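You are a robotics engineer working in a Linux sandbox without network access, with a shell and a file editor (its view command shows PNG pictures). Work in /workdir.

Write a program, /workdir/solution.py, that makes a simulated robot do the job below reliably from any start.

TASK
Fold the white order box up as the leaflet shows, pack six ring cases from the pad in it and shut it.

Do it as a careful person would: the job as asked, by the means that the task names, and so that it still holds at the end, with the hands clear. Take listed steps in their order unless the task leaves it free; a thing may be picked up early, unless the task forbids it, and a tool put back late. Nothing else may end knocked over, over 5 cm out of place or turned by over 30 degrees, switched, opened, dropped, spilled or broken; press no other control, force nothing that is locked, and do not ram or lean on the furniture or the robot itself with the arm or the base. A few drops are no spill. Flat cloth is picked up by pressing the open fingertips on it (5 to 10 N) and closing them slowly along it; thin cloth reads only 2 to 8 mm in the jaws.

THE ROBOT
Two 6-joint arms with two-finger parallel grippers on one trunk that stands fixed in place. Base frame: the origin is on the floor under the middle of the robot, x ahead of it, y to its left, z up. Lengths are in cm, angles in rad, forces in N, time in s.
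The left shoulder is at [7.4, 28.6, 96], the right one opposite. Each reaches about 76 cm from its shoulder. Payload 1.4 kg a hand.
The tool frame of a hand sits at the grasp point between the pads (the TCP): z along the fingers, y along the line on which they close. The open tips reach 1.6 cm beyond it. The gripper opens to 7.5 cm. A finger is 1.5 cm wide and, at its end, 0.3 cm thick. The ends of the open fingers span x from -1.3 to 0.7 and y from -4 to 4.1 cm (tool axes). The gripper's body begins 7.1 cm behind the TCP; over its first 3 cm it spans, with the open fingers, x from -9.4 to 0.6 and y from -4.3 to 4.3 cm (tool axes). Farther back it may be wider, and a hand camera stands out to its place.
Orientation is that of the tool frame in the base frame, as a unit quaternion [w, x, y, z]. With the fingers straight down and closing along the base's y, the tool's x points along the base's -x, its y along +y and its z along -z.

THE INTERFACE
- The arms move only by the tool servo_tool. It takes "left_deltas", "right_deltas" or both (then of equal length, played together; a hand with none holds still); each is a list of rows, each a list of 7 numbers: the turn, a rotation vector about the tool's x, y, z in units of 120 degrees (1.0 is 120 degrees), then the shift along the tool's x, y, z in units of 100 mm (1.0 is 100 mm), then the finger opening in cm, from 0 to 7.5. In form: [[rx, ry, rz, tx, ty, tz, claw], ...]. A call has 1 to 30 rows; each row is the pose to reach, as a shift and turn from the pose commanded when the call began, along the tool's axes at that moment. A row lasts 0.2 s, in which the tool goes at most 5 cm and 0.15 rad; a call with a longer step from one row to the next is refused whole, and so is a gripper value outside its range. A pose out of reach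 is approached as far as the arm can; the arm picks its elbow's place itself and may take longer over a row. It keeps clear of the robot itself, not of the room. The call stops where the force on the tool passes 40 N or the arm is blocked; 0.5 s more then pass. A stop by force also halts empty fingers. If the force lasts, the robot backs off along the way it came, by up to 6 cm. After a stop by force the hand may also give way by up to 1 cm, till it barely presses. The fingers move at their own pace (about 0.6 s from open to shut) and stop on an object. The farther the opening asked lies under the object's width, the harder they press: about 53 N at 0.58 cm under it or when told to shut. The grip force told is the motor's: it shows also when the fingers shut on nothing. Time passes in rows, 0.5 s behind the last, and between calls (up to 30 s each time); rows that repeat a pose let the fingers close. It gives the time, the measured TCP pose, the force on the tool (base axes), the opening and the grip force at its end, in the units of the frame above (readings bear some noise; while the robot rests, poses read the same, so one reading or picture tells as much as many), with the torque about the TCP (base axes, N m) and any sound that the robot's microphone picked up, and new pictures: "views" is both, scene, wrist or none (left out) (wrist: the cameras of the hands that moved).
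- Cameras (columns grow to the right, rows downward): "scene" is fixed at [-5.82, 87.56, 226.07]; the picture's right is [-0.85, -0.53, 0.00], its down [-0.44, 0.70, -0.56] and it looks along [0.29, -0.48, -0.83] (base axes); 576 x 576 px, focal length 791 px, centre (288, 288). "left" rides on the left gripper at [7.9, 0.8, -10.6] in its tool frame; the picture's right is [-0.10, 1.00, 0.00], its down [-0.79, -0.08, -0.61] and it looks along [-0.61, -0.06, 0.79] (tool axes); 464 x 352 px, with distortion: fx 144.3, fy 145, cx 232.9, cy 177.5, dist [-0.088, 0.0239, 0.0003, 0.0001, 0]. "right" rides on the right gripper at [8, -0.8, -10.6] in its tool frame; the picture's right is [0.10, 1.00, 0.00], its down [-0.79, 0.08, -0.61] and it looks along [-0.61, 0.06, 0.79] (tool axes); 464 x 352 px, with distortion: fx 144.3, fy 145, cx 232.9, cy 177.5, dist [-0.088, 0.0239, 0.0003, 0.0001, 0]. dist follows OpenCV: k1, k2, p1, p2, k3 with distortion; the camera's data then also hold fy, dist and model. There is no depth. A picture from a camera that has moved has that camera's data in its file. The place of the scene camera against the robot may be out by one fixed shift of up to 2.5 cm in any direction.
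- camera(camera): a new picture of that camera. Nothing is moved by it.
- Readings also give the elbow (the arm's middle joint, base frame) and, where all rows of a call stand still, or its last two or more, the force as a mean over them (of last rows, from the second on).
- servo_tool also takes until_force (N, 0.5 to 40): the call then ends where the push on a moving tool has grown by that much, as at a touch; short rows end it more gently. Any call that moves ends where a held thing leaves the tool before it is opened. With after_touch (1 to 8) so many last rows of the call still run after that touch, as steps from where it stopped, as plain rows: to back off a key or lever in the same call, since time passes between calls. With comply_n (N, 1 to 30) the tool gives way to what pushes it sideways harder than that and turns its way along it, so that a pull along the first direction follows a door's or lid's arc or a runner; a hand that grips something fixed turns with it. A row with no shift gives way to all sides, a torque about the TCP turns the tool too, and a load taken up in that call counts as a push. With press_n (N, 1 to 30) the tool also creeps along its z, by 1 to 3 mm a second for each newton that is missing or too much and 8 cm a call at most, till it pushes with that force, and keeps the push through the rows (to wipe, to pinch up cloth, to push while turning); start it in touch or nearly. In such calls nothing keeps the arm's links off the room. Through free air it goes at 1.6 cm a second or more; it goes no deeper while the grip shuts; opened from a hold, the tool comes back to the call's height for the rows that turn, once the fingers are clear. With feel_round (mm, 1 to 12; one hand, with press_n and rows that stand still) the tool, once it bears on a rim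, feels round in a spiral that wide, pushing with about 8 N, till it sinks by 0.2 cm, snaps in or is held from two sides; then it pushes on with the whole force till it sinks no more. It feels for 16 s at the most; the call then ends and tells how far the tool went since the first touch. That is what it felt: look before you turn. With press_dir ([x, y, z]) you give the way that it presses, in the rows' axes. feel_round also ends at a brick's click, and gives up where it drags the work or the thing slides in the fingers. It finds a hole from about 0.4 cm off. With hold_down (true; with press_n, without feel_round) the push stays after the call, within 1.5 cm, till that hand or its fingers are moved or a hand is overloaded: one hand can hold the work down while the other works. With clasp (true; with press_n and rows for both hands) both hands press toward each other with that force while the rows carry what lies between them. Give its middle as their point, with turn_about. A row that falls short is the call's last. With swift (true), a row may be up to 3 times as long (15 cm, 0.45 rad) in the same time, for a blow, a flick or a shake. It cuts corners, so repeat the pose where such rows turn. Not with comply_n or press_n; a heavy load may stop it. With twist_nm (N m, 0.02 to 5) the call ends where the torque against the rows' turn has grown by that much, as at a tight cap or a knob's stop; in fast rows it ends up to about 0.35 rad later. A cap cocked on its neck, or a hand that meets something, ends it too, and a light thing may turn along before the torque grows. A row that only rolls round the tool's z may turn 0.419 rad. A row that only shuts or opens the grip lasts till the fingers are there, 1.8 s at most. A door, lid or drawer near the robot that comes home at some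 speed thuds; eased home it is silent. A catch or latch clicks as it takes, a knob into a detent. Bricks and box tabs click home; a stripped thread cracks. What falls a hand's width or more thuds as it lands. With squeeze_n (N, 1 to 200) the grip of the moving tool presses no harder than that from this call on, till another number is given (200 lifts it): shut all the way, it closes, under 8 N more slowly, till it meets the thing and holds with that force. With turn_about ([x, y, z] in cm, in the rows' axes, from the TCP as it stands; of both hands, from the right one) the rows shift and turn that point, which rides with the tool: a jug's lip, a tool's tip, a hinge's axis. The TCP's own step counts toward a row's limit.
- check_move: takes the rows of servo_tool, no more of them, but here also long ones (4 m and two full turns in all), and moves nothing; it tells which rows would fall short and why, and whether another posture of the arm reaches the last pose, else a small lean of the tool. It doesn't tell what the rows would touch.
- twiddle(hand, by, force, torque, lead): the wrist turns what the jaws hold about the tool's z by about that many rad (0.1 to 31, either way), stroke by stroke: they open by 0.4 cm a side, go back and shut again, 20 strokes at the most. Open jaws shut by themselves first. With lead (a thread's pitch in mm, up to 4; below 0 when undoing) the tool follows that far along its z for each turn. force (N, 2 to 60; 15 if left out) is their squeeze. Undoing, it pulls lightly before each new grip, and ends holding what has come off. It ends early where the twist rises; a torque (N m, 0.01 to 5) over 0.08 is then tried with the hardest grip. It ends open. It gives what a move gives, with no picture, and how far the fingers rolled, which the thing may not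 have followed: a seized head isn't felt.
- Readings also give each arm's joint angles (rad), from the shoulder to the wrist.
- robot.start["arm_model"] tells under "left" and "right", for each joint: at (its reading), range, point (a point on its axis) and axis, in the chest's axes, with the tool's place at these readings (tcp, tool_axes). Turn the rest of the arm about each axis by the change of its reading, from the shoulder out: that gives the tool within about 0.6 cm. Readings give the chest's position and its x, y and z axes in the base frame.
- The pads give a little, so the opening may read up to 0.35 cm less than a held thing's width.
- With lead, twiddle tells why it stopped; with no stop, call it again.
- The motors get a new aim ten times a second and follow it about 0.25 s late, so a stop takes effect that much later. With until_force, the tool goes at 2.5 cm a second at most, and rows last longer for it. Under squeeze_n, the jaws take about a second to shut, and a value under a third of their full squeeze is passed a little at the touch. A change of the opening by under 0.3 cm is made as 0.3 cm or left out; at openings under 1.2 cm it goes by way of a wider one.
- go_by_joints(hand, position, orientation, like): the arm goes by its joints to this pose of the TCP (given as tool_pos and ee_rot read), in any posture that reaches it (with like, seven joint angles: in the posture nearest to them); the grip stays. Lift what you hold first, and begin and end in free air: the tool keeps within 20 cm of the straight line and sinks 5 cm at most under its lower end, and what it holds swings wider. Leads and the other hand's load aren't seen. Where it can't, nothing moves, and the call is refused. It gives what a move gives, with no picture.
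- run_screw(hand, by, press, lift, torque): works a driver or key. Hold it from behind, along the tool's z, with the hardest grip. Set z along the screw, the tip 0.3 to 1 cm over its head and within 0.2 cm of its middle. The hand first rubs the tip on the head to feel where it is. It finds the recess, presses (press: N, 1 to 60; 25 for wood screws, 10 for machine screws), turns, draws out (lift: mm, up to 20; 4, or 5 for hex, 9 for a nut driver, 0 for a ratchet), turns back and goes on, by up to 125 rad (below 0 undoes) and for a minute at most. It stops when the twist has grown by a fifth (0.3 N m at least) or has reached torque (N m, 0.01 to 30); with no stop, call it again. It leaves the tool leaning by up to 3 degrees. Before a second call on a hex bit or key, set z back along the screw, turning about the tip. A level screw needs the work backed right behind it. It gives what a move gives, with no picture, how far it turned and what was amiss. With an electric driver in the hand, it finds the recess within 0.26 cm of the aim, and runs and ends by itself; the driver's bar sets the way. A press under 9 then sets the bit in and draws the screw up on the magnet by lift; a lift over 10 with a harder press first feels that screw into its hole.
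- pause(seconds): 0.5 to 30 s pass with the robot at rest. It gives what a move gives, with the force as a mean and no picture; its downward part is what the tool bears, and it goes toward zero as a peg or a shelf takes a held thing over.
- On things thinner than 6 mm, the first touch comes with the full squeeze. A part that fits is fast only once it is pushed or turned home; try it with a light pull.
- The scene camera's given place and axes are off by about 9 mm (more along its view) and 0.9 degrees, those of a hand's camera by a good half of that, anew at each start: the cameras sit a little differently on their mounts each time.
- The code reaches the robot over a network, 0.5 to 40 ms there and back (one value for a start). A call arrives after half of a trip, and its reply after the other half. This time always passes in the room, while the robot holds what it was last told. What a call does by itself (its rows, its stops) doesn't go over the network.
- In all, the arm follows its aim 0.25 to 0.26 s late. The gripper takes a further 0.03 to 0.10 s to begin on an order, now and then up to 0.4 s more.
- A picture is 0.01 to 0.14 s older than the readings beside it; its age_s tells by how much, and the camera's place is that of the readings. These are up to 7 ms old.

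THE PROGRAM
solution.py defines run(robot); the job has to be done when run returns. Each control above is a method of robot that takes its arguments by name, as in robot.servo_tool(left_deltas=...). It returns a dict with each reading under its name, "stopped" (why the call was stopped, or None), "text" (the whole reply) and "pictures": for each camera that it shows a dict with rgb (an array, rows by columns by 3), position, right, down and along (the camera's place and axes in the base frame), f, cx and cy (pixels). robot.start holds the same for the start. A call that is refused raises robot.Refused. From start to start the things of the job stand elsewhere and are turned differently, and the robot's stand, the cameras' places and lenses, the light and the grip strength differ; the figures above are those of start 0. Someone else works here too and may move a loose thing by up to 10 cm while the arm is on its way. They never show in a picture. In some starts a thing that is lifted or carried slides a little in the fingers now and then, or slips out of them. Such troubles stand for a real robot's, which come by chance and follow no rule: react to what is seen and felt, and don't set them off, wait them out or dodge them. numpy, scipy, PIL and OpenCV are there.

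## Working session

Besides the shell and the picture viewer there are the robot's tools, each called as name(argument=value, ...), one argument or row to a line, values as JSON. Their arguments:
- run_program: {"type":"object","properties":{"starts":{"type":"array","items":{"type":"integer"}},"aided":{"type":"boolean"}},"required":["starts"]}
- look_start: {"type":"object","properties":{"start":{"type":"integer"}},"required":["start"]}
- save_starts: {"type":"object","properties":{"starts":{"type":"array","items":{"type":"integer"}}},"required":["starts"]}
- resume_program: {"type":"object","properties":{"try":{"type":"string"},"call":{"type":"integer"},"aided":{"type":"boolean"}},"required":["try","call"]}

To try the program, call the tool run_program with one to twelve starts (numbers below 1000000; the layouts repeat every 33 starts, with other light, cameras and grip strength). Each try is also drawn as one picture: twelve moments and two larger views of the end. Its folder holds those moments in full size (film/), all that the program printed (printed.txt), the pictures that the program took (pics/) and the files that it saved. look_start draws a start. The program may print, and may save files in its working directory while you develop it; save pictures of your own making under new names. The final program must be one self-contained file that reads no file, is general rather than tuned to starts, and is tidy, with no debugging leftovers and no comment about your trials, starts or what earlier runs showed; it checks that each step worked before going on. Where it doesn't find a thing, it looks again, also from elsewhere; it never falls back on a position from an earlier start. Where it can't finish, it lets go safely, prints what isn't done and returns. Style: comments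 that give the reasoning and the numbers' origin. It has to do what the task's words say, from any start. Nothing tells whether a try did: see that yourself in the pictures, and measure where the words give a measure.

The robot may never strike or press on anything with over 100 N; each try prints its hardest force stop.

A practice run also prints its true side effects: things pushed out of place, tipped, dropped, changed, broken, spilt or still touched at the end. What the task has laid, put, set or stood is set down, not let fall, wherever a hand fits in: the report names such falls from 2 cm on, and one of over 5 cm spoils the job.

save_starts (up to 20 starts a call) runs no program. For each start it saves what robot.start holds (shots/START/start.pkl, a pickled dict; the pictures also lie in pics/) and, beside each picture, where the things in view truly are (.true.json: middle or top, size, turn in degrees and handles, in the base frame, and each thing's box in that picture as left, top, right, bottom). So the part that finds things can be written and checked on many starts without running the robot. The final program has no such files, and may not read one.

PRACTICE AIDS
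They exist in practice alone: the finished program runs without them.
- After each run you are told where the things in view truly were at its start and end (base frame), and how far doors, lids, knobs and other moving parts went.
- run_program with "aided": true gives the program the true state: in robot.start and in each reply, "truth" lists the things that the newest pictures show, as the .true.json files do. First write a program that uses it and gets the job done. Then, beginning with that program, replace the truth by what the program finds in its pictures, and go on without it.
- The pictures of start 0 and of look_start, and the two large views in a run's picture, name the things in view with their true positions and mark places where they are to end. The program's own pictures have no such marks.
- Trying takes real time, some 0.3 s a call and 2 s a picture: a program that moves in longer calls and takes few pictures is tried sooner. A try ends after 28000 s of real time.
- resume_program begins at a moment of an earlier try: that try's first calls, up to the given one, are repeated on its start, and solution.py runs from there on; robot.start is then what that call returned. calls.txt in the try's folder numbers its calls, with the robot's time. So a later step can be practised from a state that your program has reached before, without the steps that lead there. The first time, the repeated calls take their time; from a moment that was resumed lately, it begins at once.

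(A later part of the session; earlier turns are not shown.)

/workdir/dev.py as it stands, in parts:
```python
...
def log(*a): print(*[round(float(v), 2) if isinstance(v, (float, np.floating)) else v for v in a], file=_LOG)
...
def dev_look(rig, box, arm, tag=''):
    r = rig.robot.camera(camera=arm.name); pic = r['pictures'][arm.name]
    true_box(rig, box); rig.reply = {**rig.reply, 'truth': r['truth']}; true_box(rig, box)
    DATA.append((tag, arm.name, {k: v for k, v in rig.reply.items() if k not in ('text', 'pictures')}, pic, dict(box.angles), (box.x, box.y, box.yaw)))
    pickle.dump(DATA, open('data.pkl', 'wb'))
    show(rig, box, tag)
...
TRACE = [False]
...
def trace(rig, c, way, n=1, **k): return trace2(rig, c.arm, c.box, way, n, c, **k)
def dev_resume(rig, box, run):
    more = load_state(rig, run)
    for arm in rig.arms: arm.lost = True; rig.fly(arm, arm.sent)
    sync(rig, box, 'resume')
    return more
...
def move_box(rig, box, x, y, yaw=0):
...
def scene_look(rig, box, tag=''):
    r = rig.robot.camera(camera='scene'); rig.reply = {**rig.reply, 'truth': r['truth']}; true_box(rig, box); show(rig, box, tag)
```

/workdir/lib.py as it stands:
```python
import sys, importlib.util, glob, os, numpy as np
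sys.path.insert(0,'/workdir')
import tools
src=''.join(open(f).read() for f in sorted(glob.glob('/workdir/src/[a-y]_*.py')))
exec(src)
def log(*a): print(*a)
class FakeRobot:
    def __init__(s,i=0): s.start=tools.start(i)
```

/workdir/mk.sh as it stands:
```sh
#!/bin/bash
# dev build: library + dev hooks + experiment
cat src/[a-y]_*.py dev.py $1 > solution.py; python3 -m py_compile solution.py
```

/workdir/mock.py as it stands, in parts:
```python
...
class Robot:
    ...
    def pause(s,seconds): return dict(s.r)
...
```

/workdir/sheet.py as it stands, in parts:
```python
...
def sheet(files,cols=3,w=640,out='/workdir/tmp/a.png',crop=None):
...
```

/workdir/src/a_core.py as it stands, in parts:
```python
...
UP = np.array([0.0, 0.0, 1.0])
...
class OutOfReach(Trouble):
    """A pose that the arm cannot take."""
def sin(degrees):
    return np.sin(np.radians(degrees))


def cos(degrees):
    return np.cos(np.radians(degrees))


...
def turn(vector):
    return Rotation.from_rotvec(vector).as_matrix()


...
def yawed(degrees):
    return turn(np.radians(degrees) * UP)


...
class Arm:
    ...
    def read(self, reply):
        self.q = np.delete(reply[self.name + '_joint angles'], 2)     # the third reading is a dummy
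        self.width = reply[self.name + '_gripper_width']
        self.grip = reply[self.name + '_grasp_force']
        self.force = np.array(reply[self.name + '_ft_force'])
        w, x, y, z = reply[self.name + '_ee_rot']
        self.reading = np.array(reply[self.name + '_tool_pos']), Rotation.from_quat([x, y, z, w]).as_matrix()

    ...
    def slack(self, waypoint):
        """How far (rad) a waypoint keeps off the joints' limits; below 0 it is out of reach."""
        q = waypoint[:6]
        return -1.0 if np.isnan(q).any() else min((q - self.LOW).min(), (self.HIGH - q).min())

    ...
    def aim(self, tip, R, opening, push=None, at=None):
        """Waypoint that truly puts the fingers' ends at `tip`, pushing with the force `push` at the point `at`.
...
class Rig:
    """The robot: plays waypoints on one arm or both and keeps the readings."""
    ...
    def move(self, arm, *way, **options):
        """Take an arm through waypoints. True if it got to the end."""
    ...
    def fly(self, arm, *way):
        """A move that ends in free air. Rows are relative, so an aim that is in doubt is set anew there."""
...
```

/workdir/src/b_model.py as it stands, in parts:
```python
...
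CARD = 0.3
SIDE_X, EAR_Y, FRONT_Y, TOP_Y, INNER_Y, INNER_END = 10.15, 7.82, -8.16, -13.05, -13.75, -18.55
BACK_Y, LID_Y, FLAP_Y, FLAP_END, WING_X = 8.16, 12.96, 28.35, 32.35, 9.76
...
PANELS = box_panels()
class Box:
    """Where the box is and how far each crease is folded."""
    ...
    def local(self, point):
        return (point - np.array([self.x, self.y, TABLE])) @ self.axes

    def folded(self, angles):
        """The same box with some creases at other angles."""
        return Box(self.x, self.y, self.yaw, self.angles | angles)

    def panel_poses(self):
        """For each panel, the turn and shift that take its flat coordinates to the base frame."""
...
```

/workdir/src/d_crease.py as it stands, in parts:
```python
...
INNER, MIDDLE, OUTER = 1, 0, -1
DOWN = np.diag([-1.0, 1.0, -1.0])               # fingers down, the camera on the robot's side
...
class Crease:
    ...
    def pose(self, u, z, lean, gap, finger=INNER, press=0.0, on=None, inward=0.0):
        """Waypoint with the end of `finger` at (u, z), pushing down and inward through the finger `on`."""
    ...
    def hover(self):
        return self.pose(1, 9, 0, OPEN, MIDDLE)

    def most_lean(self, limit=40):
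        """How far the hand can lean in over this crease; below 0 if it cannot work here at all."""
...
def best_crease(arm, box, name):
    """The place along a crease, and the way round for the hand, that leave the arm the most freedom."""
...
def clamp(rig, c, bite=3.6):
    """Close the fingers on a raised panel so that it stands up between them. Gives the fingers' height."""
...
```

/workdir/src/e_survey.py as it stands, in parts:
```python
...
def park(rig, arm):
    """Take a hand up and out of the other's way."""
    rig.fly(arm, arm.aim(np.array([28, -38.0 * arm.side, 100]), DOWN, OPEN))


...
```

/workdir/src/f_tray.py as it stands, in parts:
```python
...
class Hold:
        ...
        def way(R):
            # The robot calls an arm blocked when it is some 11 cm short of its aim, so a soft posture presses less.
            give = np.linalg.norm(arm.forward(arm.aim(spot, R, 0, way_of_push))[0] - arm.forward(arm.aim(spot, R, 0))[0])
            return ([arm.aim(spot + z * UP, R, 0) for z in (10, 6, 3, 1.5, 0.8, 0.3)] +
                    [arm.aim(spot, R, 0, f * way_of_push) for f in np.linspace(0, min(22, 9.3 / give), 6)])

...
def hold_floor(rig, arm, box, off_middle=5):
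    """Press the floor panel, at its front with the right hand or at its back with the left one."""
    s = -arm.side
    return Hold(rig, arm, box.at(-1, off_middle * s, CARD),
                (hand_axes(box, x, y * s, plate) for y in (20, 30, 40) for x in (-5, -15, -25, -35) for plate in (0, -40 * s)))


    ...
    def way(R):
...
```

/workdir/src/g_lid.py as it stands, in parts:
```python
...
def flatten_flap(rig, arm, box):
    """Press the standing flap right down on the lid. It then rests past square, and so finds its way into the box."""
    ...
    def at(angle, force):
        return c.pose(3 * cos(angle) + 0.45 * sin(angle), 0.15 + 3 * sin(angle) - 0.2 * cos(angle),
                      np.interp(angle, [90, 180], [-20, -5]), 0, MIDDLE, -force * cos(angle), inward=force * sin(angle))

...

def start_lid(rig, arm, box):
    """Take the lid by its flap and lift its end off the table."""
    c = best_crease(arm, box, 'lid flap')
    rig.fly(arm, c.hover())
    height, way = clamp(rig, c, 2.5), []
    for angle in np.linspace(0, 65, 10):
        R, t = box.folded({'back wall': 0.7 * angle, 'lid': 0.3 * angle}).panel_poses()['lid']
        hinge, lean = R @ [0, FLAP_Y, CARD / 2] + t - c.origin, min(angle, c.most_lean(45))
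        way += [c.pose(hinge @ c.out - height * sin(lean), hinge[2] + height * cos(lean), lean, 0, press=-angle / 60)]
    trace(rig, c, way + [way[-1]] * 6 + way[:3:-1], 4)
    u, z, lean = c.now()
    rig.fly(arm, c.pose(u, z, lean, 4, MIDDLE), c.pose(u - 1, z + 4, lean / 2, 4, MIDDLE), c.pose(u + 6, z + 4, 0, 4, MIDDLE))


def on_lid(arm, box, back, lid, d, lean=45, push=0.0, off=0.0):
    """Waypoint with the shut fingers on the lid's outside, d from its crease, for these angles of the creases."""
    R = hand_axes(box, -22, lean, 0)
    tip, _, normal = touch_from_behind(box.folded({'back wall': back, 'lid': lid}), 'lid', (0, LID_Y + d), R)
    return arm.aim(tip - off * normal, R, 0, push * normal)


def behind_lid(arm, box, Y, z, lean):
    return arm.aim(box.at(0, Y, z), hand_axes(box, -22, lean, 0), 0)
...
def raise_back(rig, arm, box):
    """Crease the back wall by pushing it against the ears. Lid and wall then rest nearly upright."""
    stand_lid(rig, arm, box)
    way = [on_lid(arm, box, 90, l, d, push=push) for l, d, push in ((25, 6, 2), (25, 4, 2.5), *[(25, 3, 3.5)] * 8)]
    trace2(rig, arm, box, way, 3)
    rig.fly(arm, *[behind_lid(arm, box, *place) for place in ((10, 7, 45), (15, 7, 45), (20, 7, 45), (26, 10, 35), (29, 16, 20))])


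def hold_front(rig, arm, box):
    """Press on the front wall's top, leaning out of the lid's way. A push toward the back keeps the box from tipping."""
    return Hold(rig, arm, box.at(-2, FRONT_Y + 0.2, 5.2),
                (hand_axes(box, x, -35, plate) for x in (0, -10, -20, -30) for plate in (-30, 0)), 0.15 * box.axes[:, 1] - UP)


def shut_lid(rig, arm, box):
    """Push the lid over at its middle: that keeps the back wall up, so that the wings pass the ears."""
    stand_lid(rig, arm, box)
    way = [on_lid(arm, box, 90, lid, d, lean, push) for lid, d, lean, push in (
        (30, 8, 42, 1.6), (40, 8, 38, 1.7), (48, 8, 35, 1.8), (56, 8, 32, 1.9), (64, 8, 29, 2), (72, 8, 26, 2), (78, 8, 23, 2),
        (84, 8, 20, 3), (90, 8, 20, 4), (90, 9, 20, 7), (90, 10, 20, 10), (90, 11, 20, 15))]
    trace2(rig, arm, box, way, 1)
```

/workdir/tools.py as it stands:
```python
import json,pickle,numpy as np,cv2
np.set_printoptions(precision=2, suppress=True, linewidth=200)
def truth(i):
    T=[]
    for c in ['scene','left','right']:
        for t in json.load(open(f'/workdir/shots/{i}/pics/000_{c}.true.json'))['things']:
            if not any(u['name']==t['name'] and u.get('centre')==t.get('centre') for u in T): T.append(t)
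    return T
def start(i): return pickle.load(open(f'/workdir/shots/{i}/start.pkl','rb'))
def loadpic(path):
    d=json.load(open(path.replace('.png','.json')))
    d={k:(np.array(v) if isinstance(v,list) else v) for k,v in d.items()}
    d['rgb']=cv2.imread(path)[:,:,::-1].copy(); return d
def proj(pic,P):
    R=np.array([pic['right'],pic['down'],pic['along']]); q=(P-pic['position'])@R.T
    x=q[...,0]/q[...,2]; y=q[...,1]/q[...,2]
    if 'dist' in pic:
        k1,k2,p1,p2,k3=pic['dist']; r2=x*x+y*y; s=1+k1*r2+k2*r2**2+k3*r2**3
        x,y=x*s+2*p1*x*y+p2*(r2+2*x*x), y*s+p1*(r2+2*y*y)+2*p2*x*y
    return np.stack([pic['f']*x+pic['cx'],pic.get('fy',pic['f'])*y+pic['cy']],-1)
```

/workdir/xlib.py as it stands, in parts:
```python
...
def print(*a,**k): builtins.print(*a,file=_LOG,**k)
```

View /workdir/tmp/a.png

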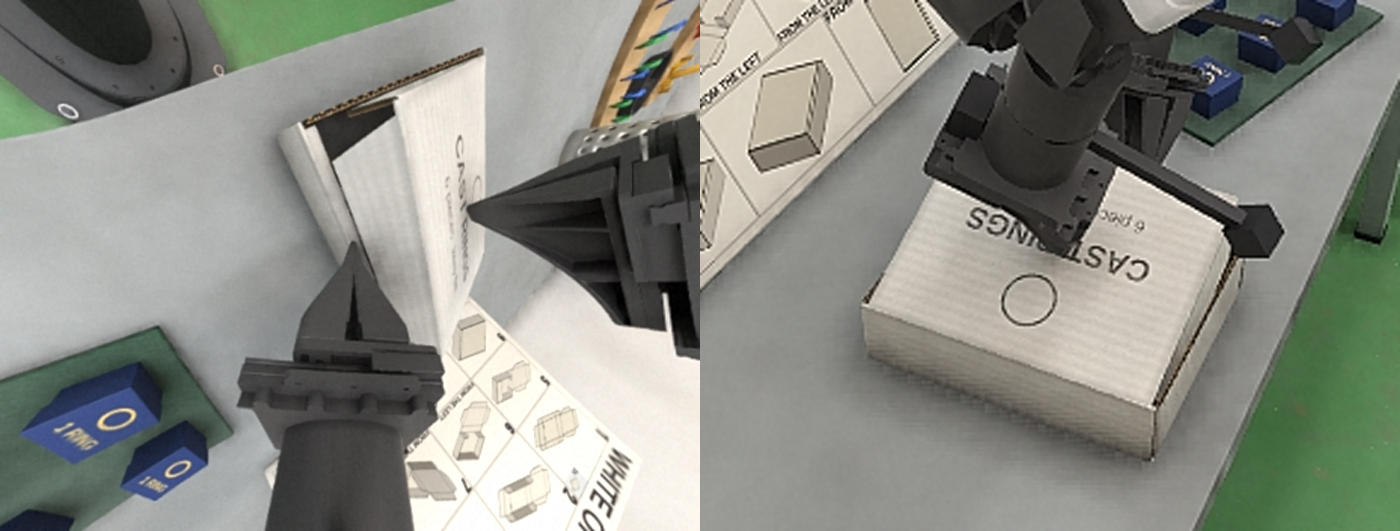

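```bash
cd /workdir
grep -n "435.2\|457.1" runs/074_start11/calls.txt; cat > t31.py <<'E'
exec(open('/workdir/lib.py').read())
rig=Rig(FakeRobot(11)); L,Rr=rig.arms
def G(yaw,s): return yawed(yaw)@turn([0,-np.radians(s),0])@DOWN
def ok(p,yaw,s,hs=(0,7.5)):
    R=G(yaw,s); return min(Rr.slack(Rr.aim(p+R[:,2]*0.4+h*UP,R,5)) for h in hs)>0.04
SS=range(0,56,5)
for i in range(33):
    T=tools.truth(i); C=[t for t in T if t['name']=='ring case']
    need=[]
    for t in C:
        p=np.array(t['centre']); y=(t['yaw']+45)%90-45
        f=[s for s in SS if any(ok(p,yy,s) for yy in(y,y+90,y-90))]
        need.append(f[0] if f else 99)
    pad=[t for t in T if t['name']=='pad']
    P=np.array([t['centre'][:2] for t in C])
    print(i,len(C),sorted(need),'ymax',P[:,1].max(),'x',P[:,0].min(),P[:,0].max())
for bx in (41,43):
  for by in (0,5,10,15,20):
    row=[]
    for yaw in (0,15,30):
        b=Box(bx,by,yaw)
        row.append([next((s for s in SS if ok(b.at(X,Y,1.6),yaw,s)),99) for X in(-5,0,5) for Y in(-2.9,3.3)])
    print(bx,by,*row)
E
python3 t31.py
```

```text
219:219 435.2 s servo_tool
220:220 435.2 s camera
221:221 435.2 s check_move
234:234 457.1 s servo_tool
235:235 457.1 s camera
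0 6 [0, 0, 0, 15, 25, 35] ymax -17.9 x 47.4 65.6
1 6 [0, 0, 0, 0, 0, 0] ymax -5.2 x 26.9 41.9
2 6 [0, 0, 0, 0, 0, 10] ymax -7.7 x 38.6 53.3
3 6 [0, 0, 0, 0, 15, 20] ymax -10.2 x 41.2 59.9
4 6 [0, 0, 0, 0, 0, 15] ymax -10.9 x 39.8 56.5
5 6 [0, 0, 0, 0, 10, 20] ymax -5.2 x 41.9 59.6
6 6 [0, 0, 0, 0, 0, 20] ymax -0.9 x 35.3 53.3
7 6 [0, 0, 0, 0, 15, 15] ymax -13.4 x 38.9 57.2
8 6 [0, 0, 0, 0, 0, 0] ymax -19.6 x 31.0 47.9
9 6 [0, 0, 0, 0, 0, 0] ymax -15.7 x 33.7 43.3
10 6 [0, 0, 0, 0, 0, 20] ymax -4.7 x 41.9 54.1
11 6 [0, 0, 0, 0, 0, 0] ymax -14.2 x 36.8 49.6
12 6 [0, 0, 0, 5, 15, 25] ymax -16.6 x 43.8 62.6
13 6 [0, 0, 0, 0, 0, 0] ymax -18.8 x 46.1 57.7
14 6 [0, 0, 5, 10, 15, 25] ymax 2.0 x 40.4 58.7
15 6 [0, 0, 0, 10, 20, 30] ymax -0.4 x 42.7 59.7
16 6 [0, 0, 0, 0, 0, 0] ymax -10.4 x 39.0 49.5
17 6 [0, 0, 0, 0, 20, 20] ymax -29.0 x 43.6 61.1
18 6 [0, 0, 0, 0, 0, 20] ymax -14.8 x 41.1 59.2
19 6 [0, 0, 0, 0, 0, 0] ymax -6.5 x 34.9 47.1
20 6 [0, 10, 20, 25, 30, 40] ymax -4.8 x 49.1 66.5
21 6 [0, 0, 0, 0, 25, 25] ymax -19.0 x 45.5 62.9
22 6 [0, 0, 0, 0, 0, 0] ymax -8.8 x 30.8 49.5
23 6 [0, 0, 0, 0, 0, 0] ymax -17.1 x 45.8 58.1
24 6 [0, 0, 0, 0, 0, 0] ymax -6.3 x 40.2 51.3
25 6 [0, 0, 0, 0, 0, 0] ymax -17.3 x 37.8 55.2
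26 6 [0, 0, 0, 0, 20, 20] ymax -10.8 x 41.2 59.9
27 6 [0, 0, 5, 15, 20, 30] ymax -7.3 x 45.3 63.1
28 6 [0, 0, 0, 0, 25, 25] ymax -20.2 x 45.7 62.8
29 6 [0, 10, 10, 25, 25, 40] ymax -0.5 x 44.7 63.5
30 6 [0, 0, 0, 0, 5, 20] ymax -16.0 x 42.8 60.1
31 6 [0, 0, 0, 0, 0, 0] ymax -9.6 x 35.0 53.5
32 6 [0, 0, 0, 0, 0, 0] ymax 0.5 x 31.1 49.9
41 0 [0, 0, 0, 0, 5, 15] [0, 0, 0, 0, 5, 15] [0, 0, 0, 0, 10, 10]
41 5 [0, 0, 0, 15, 10, 25] [0, 0, 5, 10, 15, 20] [0, 0, 5, 10, 15, 20]
41 10 [0, 15, 10, 25, 20, 35] [0, 10, 10, 20, 25, 30] [0, 10, 15, 20, 25, 30]
41 15 [15, 35, 25, 45, 35, 55] [10, 25, 20, 35, 35, 45] [10, 20, 20, 30, 35, 40]
41 20 [30, 99, 40, 99, 50, 99] [25, 40, 35, 50, 45, 99] [20, 30, 30, 40, 45, 50]
43 0 [0, 0, 0, 5, 10, 20] [0, 0, 0, 5, 10, 15] [0, 0, 0, 5, 15, 15]
43 5 [0, 5, 5, 20, 15, 30] [0, 5, 5, 15, 20, 25] [0, 0, 10, 15, 20, 25]
43 10 [5, 20, 15, 30, 25, 40] [5, 15, 15, 25, 25, 35] [5, 10, 15, 20, 30, 30]
43 15 [15, 40, 30, 50, 35, 55] [15, 25, 25, 35, 35, 45] [15, 20, 25, 30, 35, 40]
43 20 [35, 99, 45, 99, 50, 99] [25, 40, 35, 50, 45, 99] [25, 30, 35, 40, 45, 55]
```

```bash
cd /workdir && cat > src/h_pack.py <<'E'


# ------------------------------------------------------------------------------------------- packing

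CASE, CASE_HEIGHT, PAD = 4.0, 2.6, 0.6
# Two rows of three. The fingers go beside the rows, where there are 2.2 cm; the farthest places are filled first.
PLACES = [(X, Y) for Y in (3.3, -2.9) for X in (5, 0, -5)]


def case_grip(arm, centre, yaw, slant, opening, rise=0.0, press=0.0):
    """Waypoint with the fingers on two faces of a case, slanting back toward the robot."""
    R = yawed(yaw) @ turn([0, -np.radians(slant), 0]) @ DOWN
    return arm.aim(centre + 0.3 * R[:, 2] + rise * UP, R, opening, -press * UP)


def grip_slack(arm, centre, yaw, slant):
    return min(arm.slack(case_grip(arm, centre, yaw, slant, 5, rise)) for rise in (0, 8))


def pack_case(rig, arm, box, centre, yaw, place):
    """Move one case from the pad to its place in the box. True if it was still held when it was set down."""
    goal = box.at(*place, CARD + CASE_HEIGHT / 2)
    yaw = (yaw + 45) % 90 - 45
    # Slanted by 20 degrees or more the fingers are narrow enough on both sides to clear the side walls.
    options = [(y, slant) for slant in (20, 25, 30, 35, 40) for y in (yaw, yaw - 90 * np.sign(yaw))
               if min(grip_slack(arm, centre, y, slant), grip_slack(arm, goal, box.yaw, slant)) > 0.03]
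    if not options:
        raise OutOfReach('a ring case or its place is out of reach')
    yaw, slant = options[0]
    log('pack', centre, yaw, slant, place)
    rig.fly(arm, case_grip(arm, centre, yaw, slant, 6.2, 8))
    rig.move(arm, *[case_grip(arm, centre, yaw, slant, 6.2, rise) for rise in (4, 2, 0.7, 0, 0)],
             *[case_grip(arm, centre, yaw, slant, CASE - 0.3)] * 3)
    log('  grip', arm.width, arm.grip, arm.tip()[0] - centre)
    rig.move(arm, *[case_grip(arm, centre, yaw, slant, CASE - 0.3, rise) for rise in (1, 4, 7)],
             *[case_grip(arm, goal, box.yaw, slant, CASE - 0.3, rise) for rise in (7.5, 6, 6)])
    log('  over', arm.width, arm.grip, box.local(arm.tip()[0]))
    rig.move(arm, *[case_grip(arm, goal, box.yaw, slant, CASE - 0.3, rise) for rise in (4, 2, 0.8, 0.3)],
             *[case_grip(arm, goal, box.yaw, slant, CASE - 0.3, 0, 2)] * 2)
    held = arm.grip > 5
    log('  down', arm.width, arm.grip, box.local(arm.tip()[0]), arm.force)
    rig.fly(arm, *[case_grip(arm, goal, box.yaw, slant, CASE + 0.7, rise) for rise in (0, 0, 1, 3, 5, 8)])
    return held
E
python3 - <<'E'
s=open('src/g_lid.py').read()
s=s.replace('''    for angle in np.linspace(0, 65, 10):
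''','''    for angle in np.linspace(0, c.most_lean(58), 10):      # the flap must stay square, or it loses its crease
''')
s=s.replace("hinge, lean = R @ [0, FLAP_Y, CARD / 2] + t - c.origin, min(angle, c.most_lean(45))","hinge, lean = R @ [0, FLAP_Y, CARD / 2] + t - c.origin, angle")
s=s.replace("box.at(-2, FRONT_Y + 0.2, 5.2)","box.at(-6, FRONT_Y + 0.2, 5.2)")
open('src/g_lid.py','w').write(s)
E
cat > exp30.py <<'E'

def run(robot):
    rig = Rig(robot); box = Box(42.9, 13, -1, {n: 90 for n in PANELS if 'ear' in n or 'side' in n or 'wing' in n or n in ('front wall', 'wall top', 'inner wall', 'lid flap')}); L, R = rig.left, rig.right
    dev_resume(rig, box, '064_start11')
    TRACE[0] = True
    with hold_floor(rig, R, box, 2):
        TRACE[0] = False
        flatten_flap(rig, L, box); dev_look(rig, box, L, 'flat')
        TRACE[0] = True
        start_lid(rig, L, box); dev_look(rig, box, L, 'started'); scene_look(rig, box)
        if box.angles['lid'] < 3: box.angles['lid'] = 6
        TRACE[0] = False
        raise_back(rig, L, box); dev_look(rig, box, L, 'back up'); scene_look(rig, box)
    park(rig, R); park(rig, L)
    move_box(rig, box, 41, 4); park(rig, L)
    cases = [([47.0, -24.7], -17), ([44.4, -32.8], -22), ([49.6, -16.6], -14), ([42.0, -14.2], -21), ([36.8, -30.4], -15), ([39.4, -22.3], -13)]
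    for (xy, yaw), place in zip(cases, PLACES):
        log(pack_case(rig, R, box, np.r_[xy, 76.9], yaw, place))
    dev_look(rig, box, R, 'packed')
    log([box.local(np.array(t['centre'])).round(1).tolist() + [t['yaw']] for t in rig.reply['truth'] if t['name'] == 'ring case'])
    TRACE[0] = True
    with hold_front(rig, R, box):
        log('holder', box.local(R.tip()[0]))
        shut_lid(rig, L, box); log('holder', box.local(R.tip()[0])); dev_look(rig, box, R, 'shut'); scene_look(rig, box)
    park(rig, R)
    tip, Rm = L.tip(); rig.fly(L, L.aim(tip, Rm, 0), L.aim(tip * [1, 1, 0] + 92 * UP, Rm, 0)); dev_look(rig, box, L, 'end')
    park(rig, L); rig.robot.pause(seconds=10); scene_look(rig, box)
E
./mk.sh exp30.py; V=1 POSE=41,4,0,85 python3 mock.py 11 2>&1 | tail -20; grep -E '^pack' tmp/mock/log.txt
```

```text
short right -5.5 6.8
short right -1.1 9
Traceback (most recent call last):
  File "/workdir/mock.py", line 50, in <module>
    R=Robot(i); S.run(R); print(i,'calls',R.calls,'t',R.r['t'])
                ~~~~~^^^
  File "/workdir/solution.py", line 1125, in run
    start_lid(rig, L, box); dev_look(rig, box, L, 'started'); scene_look(rig, box)
    ~~~~~~~~~^^^^^^^^^^^^^
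  File "/workdir/solution.py", line 921, in start_lid
    trace(rig, c, way + [way[-1]] * 6 + way[:3:-1], 4)
    ~~~~~^^^^^^^^^^^^^^^^^^^^^^^^^^^^^^^^^^^^^^^^^^^^^
  File "/workdir/solution.py", line 1072, in trace
    def trace(rig, c, way, n=1, **k): return trace2(rig, c.arm, c.box, way, n, c, **k)
                                             ~~~~~~^^^^^^^^^^^^^^^^^^^^^^^^^^^^^^^^^^^
  File "/workdir/solution.py", line 1065, in trace2
    ok = rig.move(arm, *way[i:i + (n if TRACE[0] else len(way))], **k)
  File "/workdir/solution.py", line 204, in move
    raise OutOfReach(f'the {arm.name} hand cannot reach')
sol.OutOfReach: the left hand cannot reach
```

```bash
cd /workdir && python3 - <<'E'
s=open('src/g_lid.py').read()
s=s.replace("    trace(rig, c, way + [way[-1]] * 6 + way[:3:-1], 4)","    way = [w for w in way if arm.slack(w) > 0.02]\n    log('  steps', len(way))\n    trace(rig, c, way + [way[-1]] * 6 + way[:3:-1], 4)")
open('src/g_lid.py','w').write(s)
E
./mk.sh exp30.py; V=1 POSE=42.9,13,0,85 python3 mock.py 11 2>&1 | tail -3; grep -E '^pack|steps' tmp/mock/log.txt;  V=1 POSE=41,4,0,85 python3 mock.py 11 2>&1 | tail -8; grep -E '^pack|steps' tmp/mock/log.txt
```

```text
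  File "/workdir/solution.py", line 734, in first_clear
    raise OutOfReach(f'the {arm.name} hand cannot reach')
sol.OutOfReach: the right hand cannot reach
short right -3.6 9
short right -3.5 9
short right -6.1 9
short right -4.2 8.0
short right -6.9 9
short right -5.5 6.8
short right -1.1 9
11 calls 77 t 136.1
  steps 8
pack [ 47.  -24.7  76.9] -17 20 (5, 3.3)
pack [ 44.4 -32.8  76.9] -22 20 (0, 3.3)
pack [ 49.6 -16.6  76.9] -14 20 (-5, 3.3)
pack [ 42.  -14.2  76.9] -21 20 (5, -2.9)
pack [ 36.8 -30.4  76.9] -15 20 (0, -2.9)
pack [ 39.4 -22.3  76.9] -13 20 (-5, -2.9)
packed t 108.8 box 41.0 4.0 0.0 l=6 lf=90 ls=85 llw=90 rs=90 rfe=90 rbe=90 rlw=90 ?l,lf,llw,rs,rfe,rbe,rlw
```

resume_program(
  try="runs/074_start11",
  call=220,
  aided=true,
)

```text
start 11: the program crashed; ended at 492 s after 34 calls; force stops 0; side effects: order box flap is still touched; picture: runs/075_start11/film.png
truly, at the start (base frame, cm): white order box middle [46.7, 11.7, 75.1], turned 11.0 degrees; ring case middle [47.0, -24.7, 76.9], turned -17.0 degrees; white order box inside top [46.6, 11.8, 75.3], turned 11.0 degrees; ring case middle [44.4, -32.8, 76.9], turned -22.0 degrees; ring case middle [49.6, -16.6, 76.9], turned -14.0 degrees; ring case middle [42.0, -14.2, 76.9], turned -21.0 degrees; ring case middle [36.8, -30.4, 76.9], turned -15.0 degrees; ring case middle [39.4, -22.3, 76.9], turned -13.0 degrees; white order box left front ear middle [36.4, -1.3, 75.1], turned to -0.0 degrees (shut 90.0, open 0.0); white order box left side middle [34.3, 9.2, 75.1], turned to 0.0 degrees (shut 90.0, open 0.0); white order box left back ear middle [32.2, 19.6, 75.1], turned to 0.0 degrees (shut 90.0, open 0.0); white order box front wall middle [48.7, 1.3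, 75.1], turned to -0.0 degrees (shut 90.0, open 0.0); white order box wall top middle [49.3, -1.5, 75.1], turned to 0.0 degrees (shut 90.0, open 0.0); white order box inner wall middle [49.8, -4.2, 75.1], turned to 0.0 degrees (shut 90.0, open 0.0); pad middle [43.2, -23.5, 75.3], turned -18.0 degrees; white order box back wall middle [44.6, 22.1, 75.1], turned to -0.0 degrees (shut 90.0, open 0.0)
truly, at the end (base frame, cm): white order box middle [55.9, 1.2, 78.3], turned 40.0 degrees; ring case middle [47.0, -24.7, 76.9], turned -17.0 degrees; white order box inside top [55.8, 1.3, 78.4], turned 40.0 degrees; ring case middle [44.4, -32.8, 76.9], turned -22.0 degrees; ring case middle [49.6, -16.6, 76.9], turned -14.0 degrees; ring case middle [42.0, -14.2, 76.9], turned -21.0 degrees; ring case middle [36.8, -30.4, 76.9], turned -15.0 degrees; ring case middle [39.4, -22.3, 76.9], turned -13.0 degrees; white order box lid flap middle [39.6, 20.9, 82.7], turned to 104.9 degrees (shut 90.0, open 0.0); white order box left lid wing middle [36.1, 9.8, 80.3], turned to 89.6 degrees (shut 90.0, open 0.0); white order box lid middle [43.4, 16.2, 78.4], turned to 12.5 degrees (shut 90.0, open 0.0); white order box right lid wing middle [51.2, 22.2, 80.3], turned to 87.3 degrees (shut 90.0, open 0.0); white order box left back ear middle [45.0, 2.7, 77.5], turned to 89.5 degrees (shut 90.0, open 0.0); white order box back wall middle [49.5, 8.8, 75.5], turned to 30.4 degrees (shut 90.0, open 0.0); white order box right back ear middle [56.2, 12.4, 77.4], turned to 83.5 degrees (shut 90.0, open 0.0); white order box left side middle [47.4, -4.6, 80.6], turned to 89.5 degrees (shut 90.0, open 0.0)
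truly, parts that move: white order box left front ear turns from 90 (shut) to 0 (open) degrees: -0 at the start, -0 to 89.6 on the way, 89.6 at the end; white order box left side turns from 90 (shut) to 0 (open) degrees: 0 at the start, 0 to 89.7 on the way, 89.5 at the end; white order box left back ear turns from 90 (shut) to 0 (open) degrees: 0 at the start, 0 to 90 on the way, 89.5 at the end; white order box front wall turns from 90 (shut) to 0 (open) degrees: -0 at the start, -0 to 89.4 on the way, 89.4 at the end; white order box wall top turns from 90 (shut) to 0 (open) degrees: 0 at the start, 0 to 90.1 on the way, 89.7 at the end; white order box inner wall turns from 90 (shut) to 0 (open) degrees: 0 at the start, 0 to 89.5 on the way, 89.5 at the end; white order box back wall turns from 90 (shut) to 0 (open) degrees: -0 at the start, -1.1 to 90.5 on the way, 30.4 at the end; white order box right side turns from 90 (shut) to 0 (open) degrees: 89.4 at the start, 89.1 to 89.4 on the way, 89.1 at the end
Traceback (most recent call last):
  File "solution.py", line 1132, in run
    move_box(rig, box, 41, 4); park(rig, L)
    ~~~~~~~~^^^^^^^^^^^^^^^^^
  File "solution.py", line 1102, in move_box
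    else: carry(rig, c, x, y, yaw)
          ~~~~~^^^^^^^^^^^^^^^^^^^
  File "solution.py", line 633, in carry
    height, box = clamp(rig, c), c.box
                  ~~~~~^^^^^^^^
  File "solution.py", line 592, in clamp
    rig.move(c.arm, *way) or rig.move(c.arm, *way[-6:])
    ~~~~~~~~^^^^^^^^^^^^^
  File "solution.py", line 204, in move
    raise OutOfReach(f'the {arm.name} hand cannot reach')
<run_path>.OutOfReach: the left hand cannot reach
```

```bash
cd /workdir; sed 's/?.*//; s/fw=[89][90] wt=[89][90] iw=[89][90]//; s/ls=[89][90] lfe=90 lbe=[89][90]//; s/rs=89 rfe=90 rbe=..//' runs/075_start11/log.txt | grep -v resync | cut -c1-180; cat runs/075_start11/calls.txt | tail -16 | tr '\n' ';'
```

```text
state from /workdir/runs/064_start11/state.pkl
resume t 438.1 box 42.9 13.0 -1.0  lf=86  llw=90 rs=90 rfe=90 rbe=81 rlw=87 
flat t 456.5 box 42.9 13.0 -1.0  lf=99  llw=90  rlw=87 
  steps 10
     [-1.5  7.5 19.1] w 0.22 g 55.2 F [ 4.  0. -2.] l=8 lf=89 mv [-0.1  0. ] 1.0 
     [-6.4 14.5 44.8] w 0.22 g 55.2 F [-4.  2. -2.] l=21 lf=88 mv [-0.1  0.1] 1.0 
     [-9.7 16.7 57.3] w 0.22 g 54.9 F [-1.  2. -1.] l=32 lf=86 mv [-0.1  0.1] 1.0 
     [-9.7 16.7 57.3] w 0.22 g 55.2 F [-1.  2. -2.] l=32 lf=86 mv [-0.1  0.1] 1.0 
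     [-5.  13.1 39.4] w 0.22 g 54.9 F [ 0. -2.  1.] l=22 lf=88 mv [-0.1  0.1] 1.0 
     [-2.4  9.6 26.6] w 0.22 g 54.4 F [-2. -0.  1.] l=15 lf=88 mv [-0.1  0.1] 1.0 
started t 472.0 box 42.8 13.1 0.0  bw=7 lf=88  llw=90  rlw=87 
 t 472.0 box 42.8 13.1 0.0  bw=7 lf=88  llw=90  rlw=87 
back up t 482.1 box 42.8 13.1 0.0  bw=38 l=6 lf=88  llw=90  rlw=87 
 t 482.1 box 42.8 13.1 0.0  bw=38 l=6 lf=88  llw=90  rlw=87 
move by left side to 41.0 4.0 t 492.3 box 55.9 1.2 40.0  bw=30 l=12 lf=105  llw=90  rlw=87 
239 469.5 s servo_tool;240 470.5 s servo_tool;241 472.0 s servo_tool;242 472.0 s camera;243 472.0 s camera;244 473.6 s servo_tool;245 477.1 s servo_tool;246 479.6 s servo_tool;247 482.1 s servo_tool;248 482.1 s camera;249 482.1 s camera;250 484.0 s servo_tool;251 487.5 s servo_tool;252 489.2 s servo_tool;253 492.3 s servo_tool;254 492.3 s camera;
```

```bash
cd /workdir
python3 - <<'E'
s=open('src/g_lid.py').read()
a=s.index("def start_lid"); b=s.index("def on_lid")
s=s[:a]+'''def start_lid(rig, arm, box):
    """Take the lid by its flap and lift its end off the table.

    On the way down the hand keeps its lean: a crease has friction, and the flap has to be left from the bent-in side.
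    """
    c = best_crease(arm, box, 'lid flap')
    rig.fly(arm, c.hover())
    height, most = clamp(rig, c, 2), c.most_lean(58)

    def at(angle, lean, gap=0.0, out=0.0):
        R, t = box.folded({'back wall': 0.7 * angle, 'lid': 0.3 * angle}).panel_poses()['lid']
        hinge = R @ [0, FLAP_Y, CARD / 2] + t - c.origin
        r = height + out
        return c.pose(hinge @ c.out - r * sin(lean), hinge[2] + r * cos(lean), lean, gap, OUTER, -angle / 60)

    way = [w for w in (at(angle, angle) for angle in np.linspace(0, most, 10)) if arm.slack(w) > 0.02]
    log('  steps', len(way), most)
    trace(rig, c, way + [way[-1]] * 6 + [at(angle, 45) for angle in (40, 30, 22, 18, 18)], 4)
    rig.fly(arm, at(18, 45, 2), at(18, 45, 2, 2), at(18, 45, 2, 4), c.pose(-3, 14, 20, 2), c.pose(5, 14, 0, 0))


'''+s[b:]
open('src/g_lid.py','w').write(s)
s=open('exp30.py').read()
s=s.replace('''        TRACE[0] = True
        start_lid''','''    park(rig, R)
    move_box(rig, box, 41, 4); park(rig, L)
    with hold_floor(rig, R, box, 2):
        TRACE[0] = True
        start_lid''').replace('''    park(rig, R); park(rig, L)
    move_box(rig, box, 41, 4); park(rig, L)
''','')
open('exp30.py','w').write(s)
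E
./mk.sh exp30.py; V=1 POSE=41,4,0,85 python3 mock.py 11 2>&1 | tail -3; grep -E 'steps' tmp/mock/log.txt
```

```text
short right -5.5 6.8
short right -1.1 9
11 calls 79 t 143.9
  steps 8 58
```

resume_program(
  try="runs/074_start11",
  call=220,
  aided=true,
)

```text
start 11: the program ran to its end; ended at 616 s after 100 calls; force stops 0; side effects: none; picture: runs/076_start11/film.png
truly, at the start (base frame, cm): white order box middle [46.7, 11.7, 75.1], turned 11.0 degrees; ring case middle [47.0, -24.7, 76.9], turned -17.0 degrees; white order box inside top [46.6, 11.8, 75.3], turned 11.0 degrees; ring case middle [44.4, -32.8, 76.9], turned -22.0 degrees; ring case middle [49.6, -16.6, 76.9], turned -14.0 degrees; ring case middle [42.0, -14.2, 76.9], turned -21.0 degrees; ring case middle [36.8, -30.4, 76.9], turned -15.0 degrees; ring case middle [39.4, -22.3, 76.9], turned -13.0 degrees; white order box left front ear middle [36.4, -1.3, 75.1], turned to -0.0 degrees (shut 90.0, open 0.0); white order box left side middle [34.3, 9.2, 75.1], turned to 0.0 degrees (shut 90.0, open 0.0); white order box left back ear middle [32.2, 19.6, 75.1], turned to 0.0 degrees (shut 90.0, open 0.0); white order box front wall middle [48.7, 1.3, 75.1], turned to -0.0 degrees (shut 90.0, open 0.0); white order box wall top middle [49.3, -1.5, 75.1], turned to 0.0 degrees (shut 90.0, open 0.0); white order box inner wall middle [49.8, -4.2, 75.1], turned to 0.0 degrees (shut 90.0, open 0.0); pad middle [43.2, -23.5, 75.3], turned -18.0 degrees; white order box back wall middle [44.6, 22.1, 75.1], turned to -0.0 degrees (shut 90.0, open 0.0)
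truly, at the end (base frame, cm): white order box middle [41.0, 3.9, 75.1], turned 1.0 degrees; ring case middle [45.7, 7.5, 76.6], turned 1.0 degrees; white order box inside top [41.0, 4.0, 75.3], turned 1.0 degrees; ring case middle [40.5, 7.3, 76.6], turned 2.0 degrees; ring case middle [35.7, 7.0, 76.6], turned 2.0 degrees; ring case middle [45.9, 1.1, 76.6], turned 1.0 degrees; ring case middle [40.5, 1.2, 76.6], turned 1.0 degrees; ring case middle [35.7, 0.9, 76.6], turned 2.0 degrees; pink mould half middle [42.5, -45.0, 75.8], turned -84.0 degrees; white order box left lid wing middle [31.1, 10.5, 86.0], turned to 89.5 degrees (shut 90.0, open 0.0); white order box lid middle [40.8, 12.6, 86.3], turned to 55.9 degrees (shut 90.0, open 0.0); pad middle [43.2, -23.5, 75.3], turned -18.0 degrees; white order box lid flap middle [40.9, 8.4, 92.6], turned to 98.8 degrees (shut 90.0, open 0.0); white order box left back ear middle [33.4, 11.6, 77.6], turned to 89.1 degrees (shut 90.0, open 0.0); white order box back wall middle [40.8, 13.5, 77.1], turned to 52.3 degrees (shut 90.0, open 0.0); yellow mould half middle [55.5, -45.0, 75.8], turned -95.0 degrees
truly, parts that move: white order box left front ear turns from 90 (shut) to 0 (open) degrees: -0 at the start, -0 to 89.6 on the way, 89.6 at the end; white order box left side turns from 90 (shut) to 0 (open) degrees: 0 at the start, 0 to 89.7 on the way, 89.6 at the end; white order box left back ear turns from 90 (shut) to 0 (open) degrees: 0 at the start, 0 to 91.2 on the way, 89.1 at the end; white order box front wall turns from 90 (shut) to 0 (open) degrees: -0 at the start, -0 to 90.5 on the way, 89.4 at the end; white order box wall top turns from 90 (shut) to 0 (open) degrees: 0 at the start, 0 to 89.9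 on the way, 89.5 at the end; white order box inner wall turns from 90 (shut) to 0 (open) degrees: 0 at the start, 0 to 89.6 on the way, 89.6 at the end; white order box back wall turns from 90 (shut) to 0 (open) degrees: -0 at the start, -0.7 to 90.6 on the way, 52.3 at the end; white order box left lid wing turns from 90 (shut) to 0 (open) degrees: 89.6 at the start, 89.5 to 89.6 on the way, 89.5 at the end
```

```bash
cd /workdir; sed 's/?.*//; s/fw=[89][90] wt=[89][90] iw=[89][90]//; s/ls=[89][90] lfe=90 lbe=[89][90]//; s/rs=89 rfe=90 rbe=..//' runs/076_start11/log.txt | grep -v resync | cut -c1-180; cat runs/076_start11/calls.txt | tail -36 | tr '\n' ';';  python3 - <<'E'
import glob,sheet
f=sorted(glob.glob('/workdir/runs/076_start11/pics/*right.png'))[-2:]; g=sorted(glob.glob('/workdir/runs/076_start11/pics/*scene.png'))[-2]
import cv2
sheet.sheet([cv2.imread(f[0]),cv2.imread(f[1]),cv2.imread(g)[170:390,150:440]],3,500)
E
```

```text
state from /workdir/runs/064_start11/state.pkl
resume t 438.1 box 42.9 13.0 -1.0  lf=86  llw=90 rs=90 rfe=90 rbe=81 rlw=87 
flat t 456.6 box 42.9 13.0 -1.0  lf=99  llw=90  rlw=87 
move by left side to 41.0 4.0 t 465.1 box 42.9 13.0 -1.0  lf=99  llw=90  rlw=87 
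moved t 475.6 box 41.1 4.2 1.0  lf=99  llw=90  rlw=87 
  steps 8 58
     [-1.6  7.8 19.7] w 0.22 g 55.1 F [ 3.  0. -1.] l=8 lf=90 mv [0. 0.] 0.0 
     [-6.6 14.8 45. ] w 0.22 g 54.7 F [-4.  1. -3.] l=21 lf=88 mv [-0.1  0. ] 0.0 
     [-6.7 14.7 45. ] w 0.22 g 55.1 F [-2.  1. -1.] l=21 lf=88 mv [-0.1  0. ] 0.0 
     [-4.  11.4 45.9] w 0.22 g 55.3 F [-1. -1.  0.] l=15 lf=102 mv [-0.1  0. ] 0.0 
     [-2.3  8.  46. ] w 0.22 g 54.8 F [-1.  0.  1.] l=10 lf=114 mv [-0.1  0. ] 0.0 
started t 499.3 box 41.0 4.2 1.0  bw=5 lf=99  llw=90  rlw=87 
 t 499.3 box 41.0 4.2 1.0  bw=5 lf=99  llw=90  rlw=87 
back up t 509.1 box 41.0 4.2 1.0  bw=38 l=6 lf=99  llw=90  rlw=87 
 t 509.1 box 41.0 4.2 1.0  bw=38 l=6 lf=99  llw=90  rlw=87 
pack [ 47.  -24.7  76.9] -17 25 (5, 3.3)
  grip 3.92 16.0 [0.19 0.04 0.09]
  over 3.92 15.5 [5.08 3.32 7.52]
  down 3.92 15.0 [4.97 3.32 2.02] [-0.9  0.4  4.4]
True
pack [ 44.4 -32.8  76.9] -22 20 (0, 3.3)
  grip 3.92 14.9 [-0.06 -0.26 -0.11]
  over 3.92 15.3 [-0.28  3.42  7.59]
  down 3.92 15.5 [-0.17  3.4   1.89] [0.1 1.4 5.3]
True
pack [ 49.6 -16.6  76.9] -14 20 (-5, 3.3)
  grip 3.92 15.5 [0.21 0.13 0.02]
  over 3.92 15.6 [-5.11  3.41  7.47]
  down 3.92 15.1 [-5.02  3.44  1.95] [-0.8  0.3  5. ]
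True
pack [ 42.  -14.2  76.9] -21 20 (5, -2.9)
  grip 3.92 15.5 [0.35 0.09 0.06]
  over 3.92 15.0 [ 5.08 -3.    7.67]
  down 3.92 15.2 [ 4.98 -2.94  1.77] [-1.4 -0.1  4.3]
True
pack [ 36.8 -30.4  76.9] -15 20 (0, -2.9)
  grip 3.92 15.6 [ 0.25 -0.04 -0.08]
  over 3.92 15.3 [-0.03 -2.7   7.58]
  down 3.92 15.3 [-0.13 -2.64  1.82] [0.2 0.5 3.7]
True
pack [ 39.4 -22.3  76.9] -13 20 (-5, -2.9)
  grip 3.92 15.6 [ 0.2  -0.01  0.01]
  over 3.92 15.3 [-5.21 -3.04  7.5 ]
  down 3.92 15.5 [-4.96 -2.78  1.9 ] [0.2 0.9 6.5]
True
packed t 577.6 box 41.0 4.2 1.0  bw=38 l=9 lf=99  llw=90  rlw=87 
[[4.9, 3.5, 1.6, 0.0], [-0.3, 3.4, 1.6, 1.0], [-5.1, 3.3, 1.6, 1.0], [4.9, -2.9, 1.6, 0.0], [-0.4, -2.6, 1.6, 1.0], [-5.3, -2.8, 1.6, 1.0]]
holder [-6.31 -8.11  4.61]
     [ 0.  20.5 12.9] w 0.0 g 41.7 F [-2. -2.  0.]  mv [0. 0.] 0.0 
     [-0.1 17.1 15.3] w 0.0 g 42.2 F [1. 0. 0.]  mv [0.1 0. ] 0.0 
     [ 0.  13.9 16.9] w 0.0 g 42.7 F [ 1.  1. -1.] l=12 mv [0.1 0. ] 0.0 
     [ 0.1  6.9 12.8] w 0.0 g 42.3 F [-1.  2.  1.] bw=86 l=16 mv [0.1 0. ] 0.0 
     [-0.2  4.8 12. ] w 0.0 g 42.5 F [-2.  2.  2.] bw=90 l=27 mv [0.1 0. ] 0.0 
     [-0.1  3.5 11.3] w 0.0 g 42.7 F [2. 2. 2.] bw=90 l=38 mv [0.1 0. ] 0.0 
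     [-0.3  2.7 10.6] w 0.0 g 42.7 F [-3.  3.  1.] bw=90 l=46 mv [0.1 0. ] 0.0 
     [-0.2  1.9  9.7] w 0.0 g 42.1 F [-1.  3.  3.] bw=90 l=55 mv [0.1 0. ] 0.0 
     [-0.2  1.3  8.8] w 0.0 g 42.2 F [-1.  2.  2.] bw=90 l=64 mv [0.1 0. ] 0.0 
     [-0.3  0.9  7.7] w 0.0 g 42.1 F [-1.  2.  2.] bw=90 l=73 mv [0.1 0. ] 0.0 
     [-0.3  0.7  6.8] w 0.0 g 42.3 F [-1.  2.  2.] bw=90 l=81 mv [0.1 0. ] 0.0 
     [-0.2  0.6  5.8] w 0.0 g 42.5 F [-2.  2.  3.] bw=90 l=89 mv [0.1 0. ] 0.0 
     [-0.3  0.5  5.4] w 0.0 g 42.6 F [1. 1. 4.] bw=90 l=92 mv [0.1 0. ] 0.0 
     [-0.4  0.5  5.2] w 0.0 g 42.2 F [-2.  4. 10.] bw=90 l=92 mv [0.1 0. ] 0.0 
     [-0.5  0.4  5.1] w 0.0 g 42.2 F [-2.  7. 16.] bw=90 l=92 mv [0.1 0. ] 0.0 
     [-0.6  0.4  5.1] w 0.0 g 42.1 F [-4.  8. 23.] bw=91 l=92 mv [0.1 0. ] 0.0 
holder [-6.31 -8.04  4.65]
shut t 597.0 box 41.1 4.2 1.0  bw=91 l=92 lf=99  llw=90  rlw=87 
 t 597.0 box 41.1 4.2 1.0  bw=91 l=92 lf=99  llw=90 rs=90 rfe=90 rbe=81 rlw=87 
end t 602.6 box 41.0 4.1 1.0  bw=71 l=58 lf=99  llw=90 rs=90 rfe=90 rbe=81 rlw=87 
 t 605.2 box 41.0 3.9 1.0  bw=52 l=56 lf=99  llw=90 rs=90 rfe=90 rbe=81 rlw=87 
285 567.0 s servo_tool;286 568.8 s servo_tool;287 571.4 s servo_tool;288 574.1 s servo_tool;289 575.9 s servo_tool;290 577.6 s servo_tool;291 577.6 s camera;292 577.6 s check_move;293 579.5 s servo_tool;294 582.4 s servo_tool;295 583.1 s servo_tool;296 584.6 s servo_tool;297 585.8 s servo_tool;298 586.9 s servo_tool;299 588.0 s servo_tool;300 588.7 s servo_tool;301 589.6 s servo_tool;302 590.5 s servo_tool;303 591.2 s servo_tool;304 591.9 s servo_tool;305 592.6 s servo_tool;306 593.4 s servo_tool;307 594.1 s servo_tool;308 594.8 s servo_tool;309 595.5 s servo_tool;310 596.3 s servo_tool;311 597.0 s servo_tool;312 597.0 s camera;313 597.0 s camera;314 598.8 s servo_tool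;315 601.1 s servo_tool;316 602.6 s servo_tool;317 602.6 s camera;318 605.2 s servo_tool;319 615.7 s pause;320 615.7 s camera;
```

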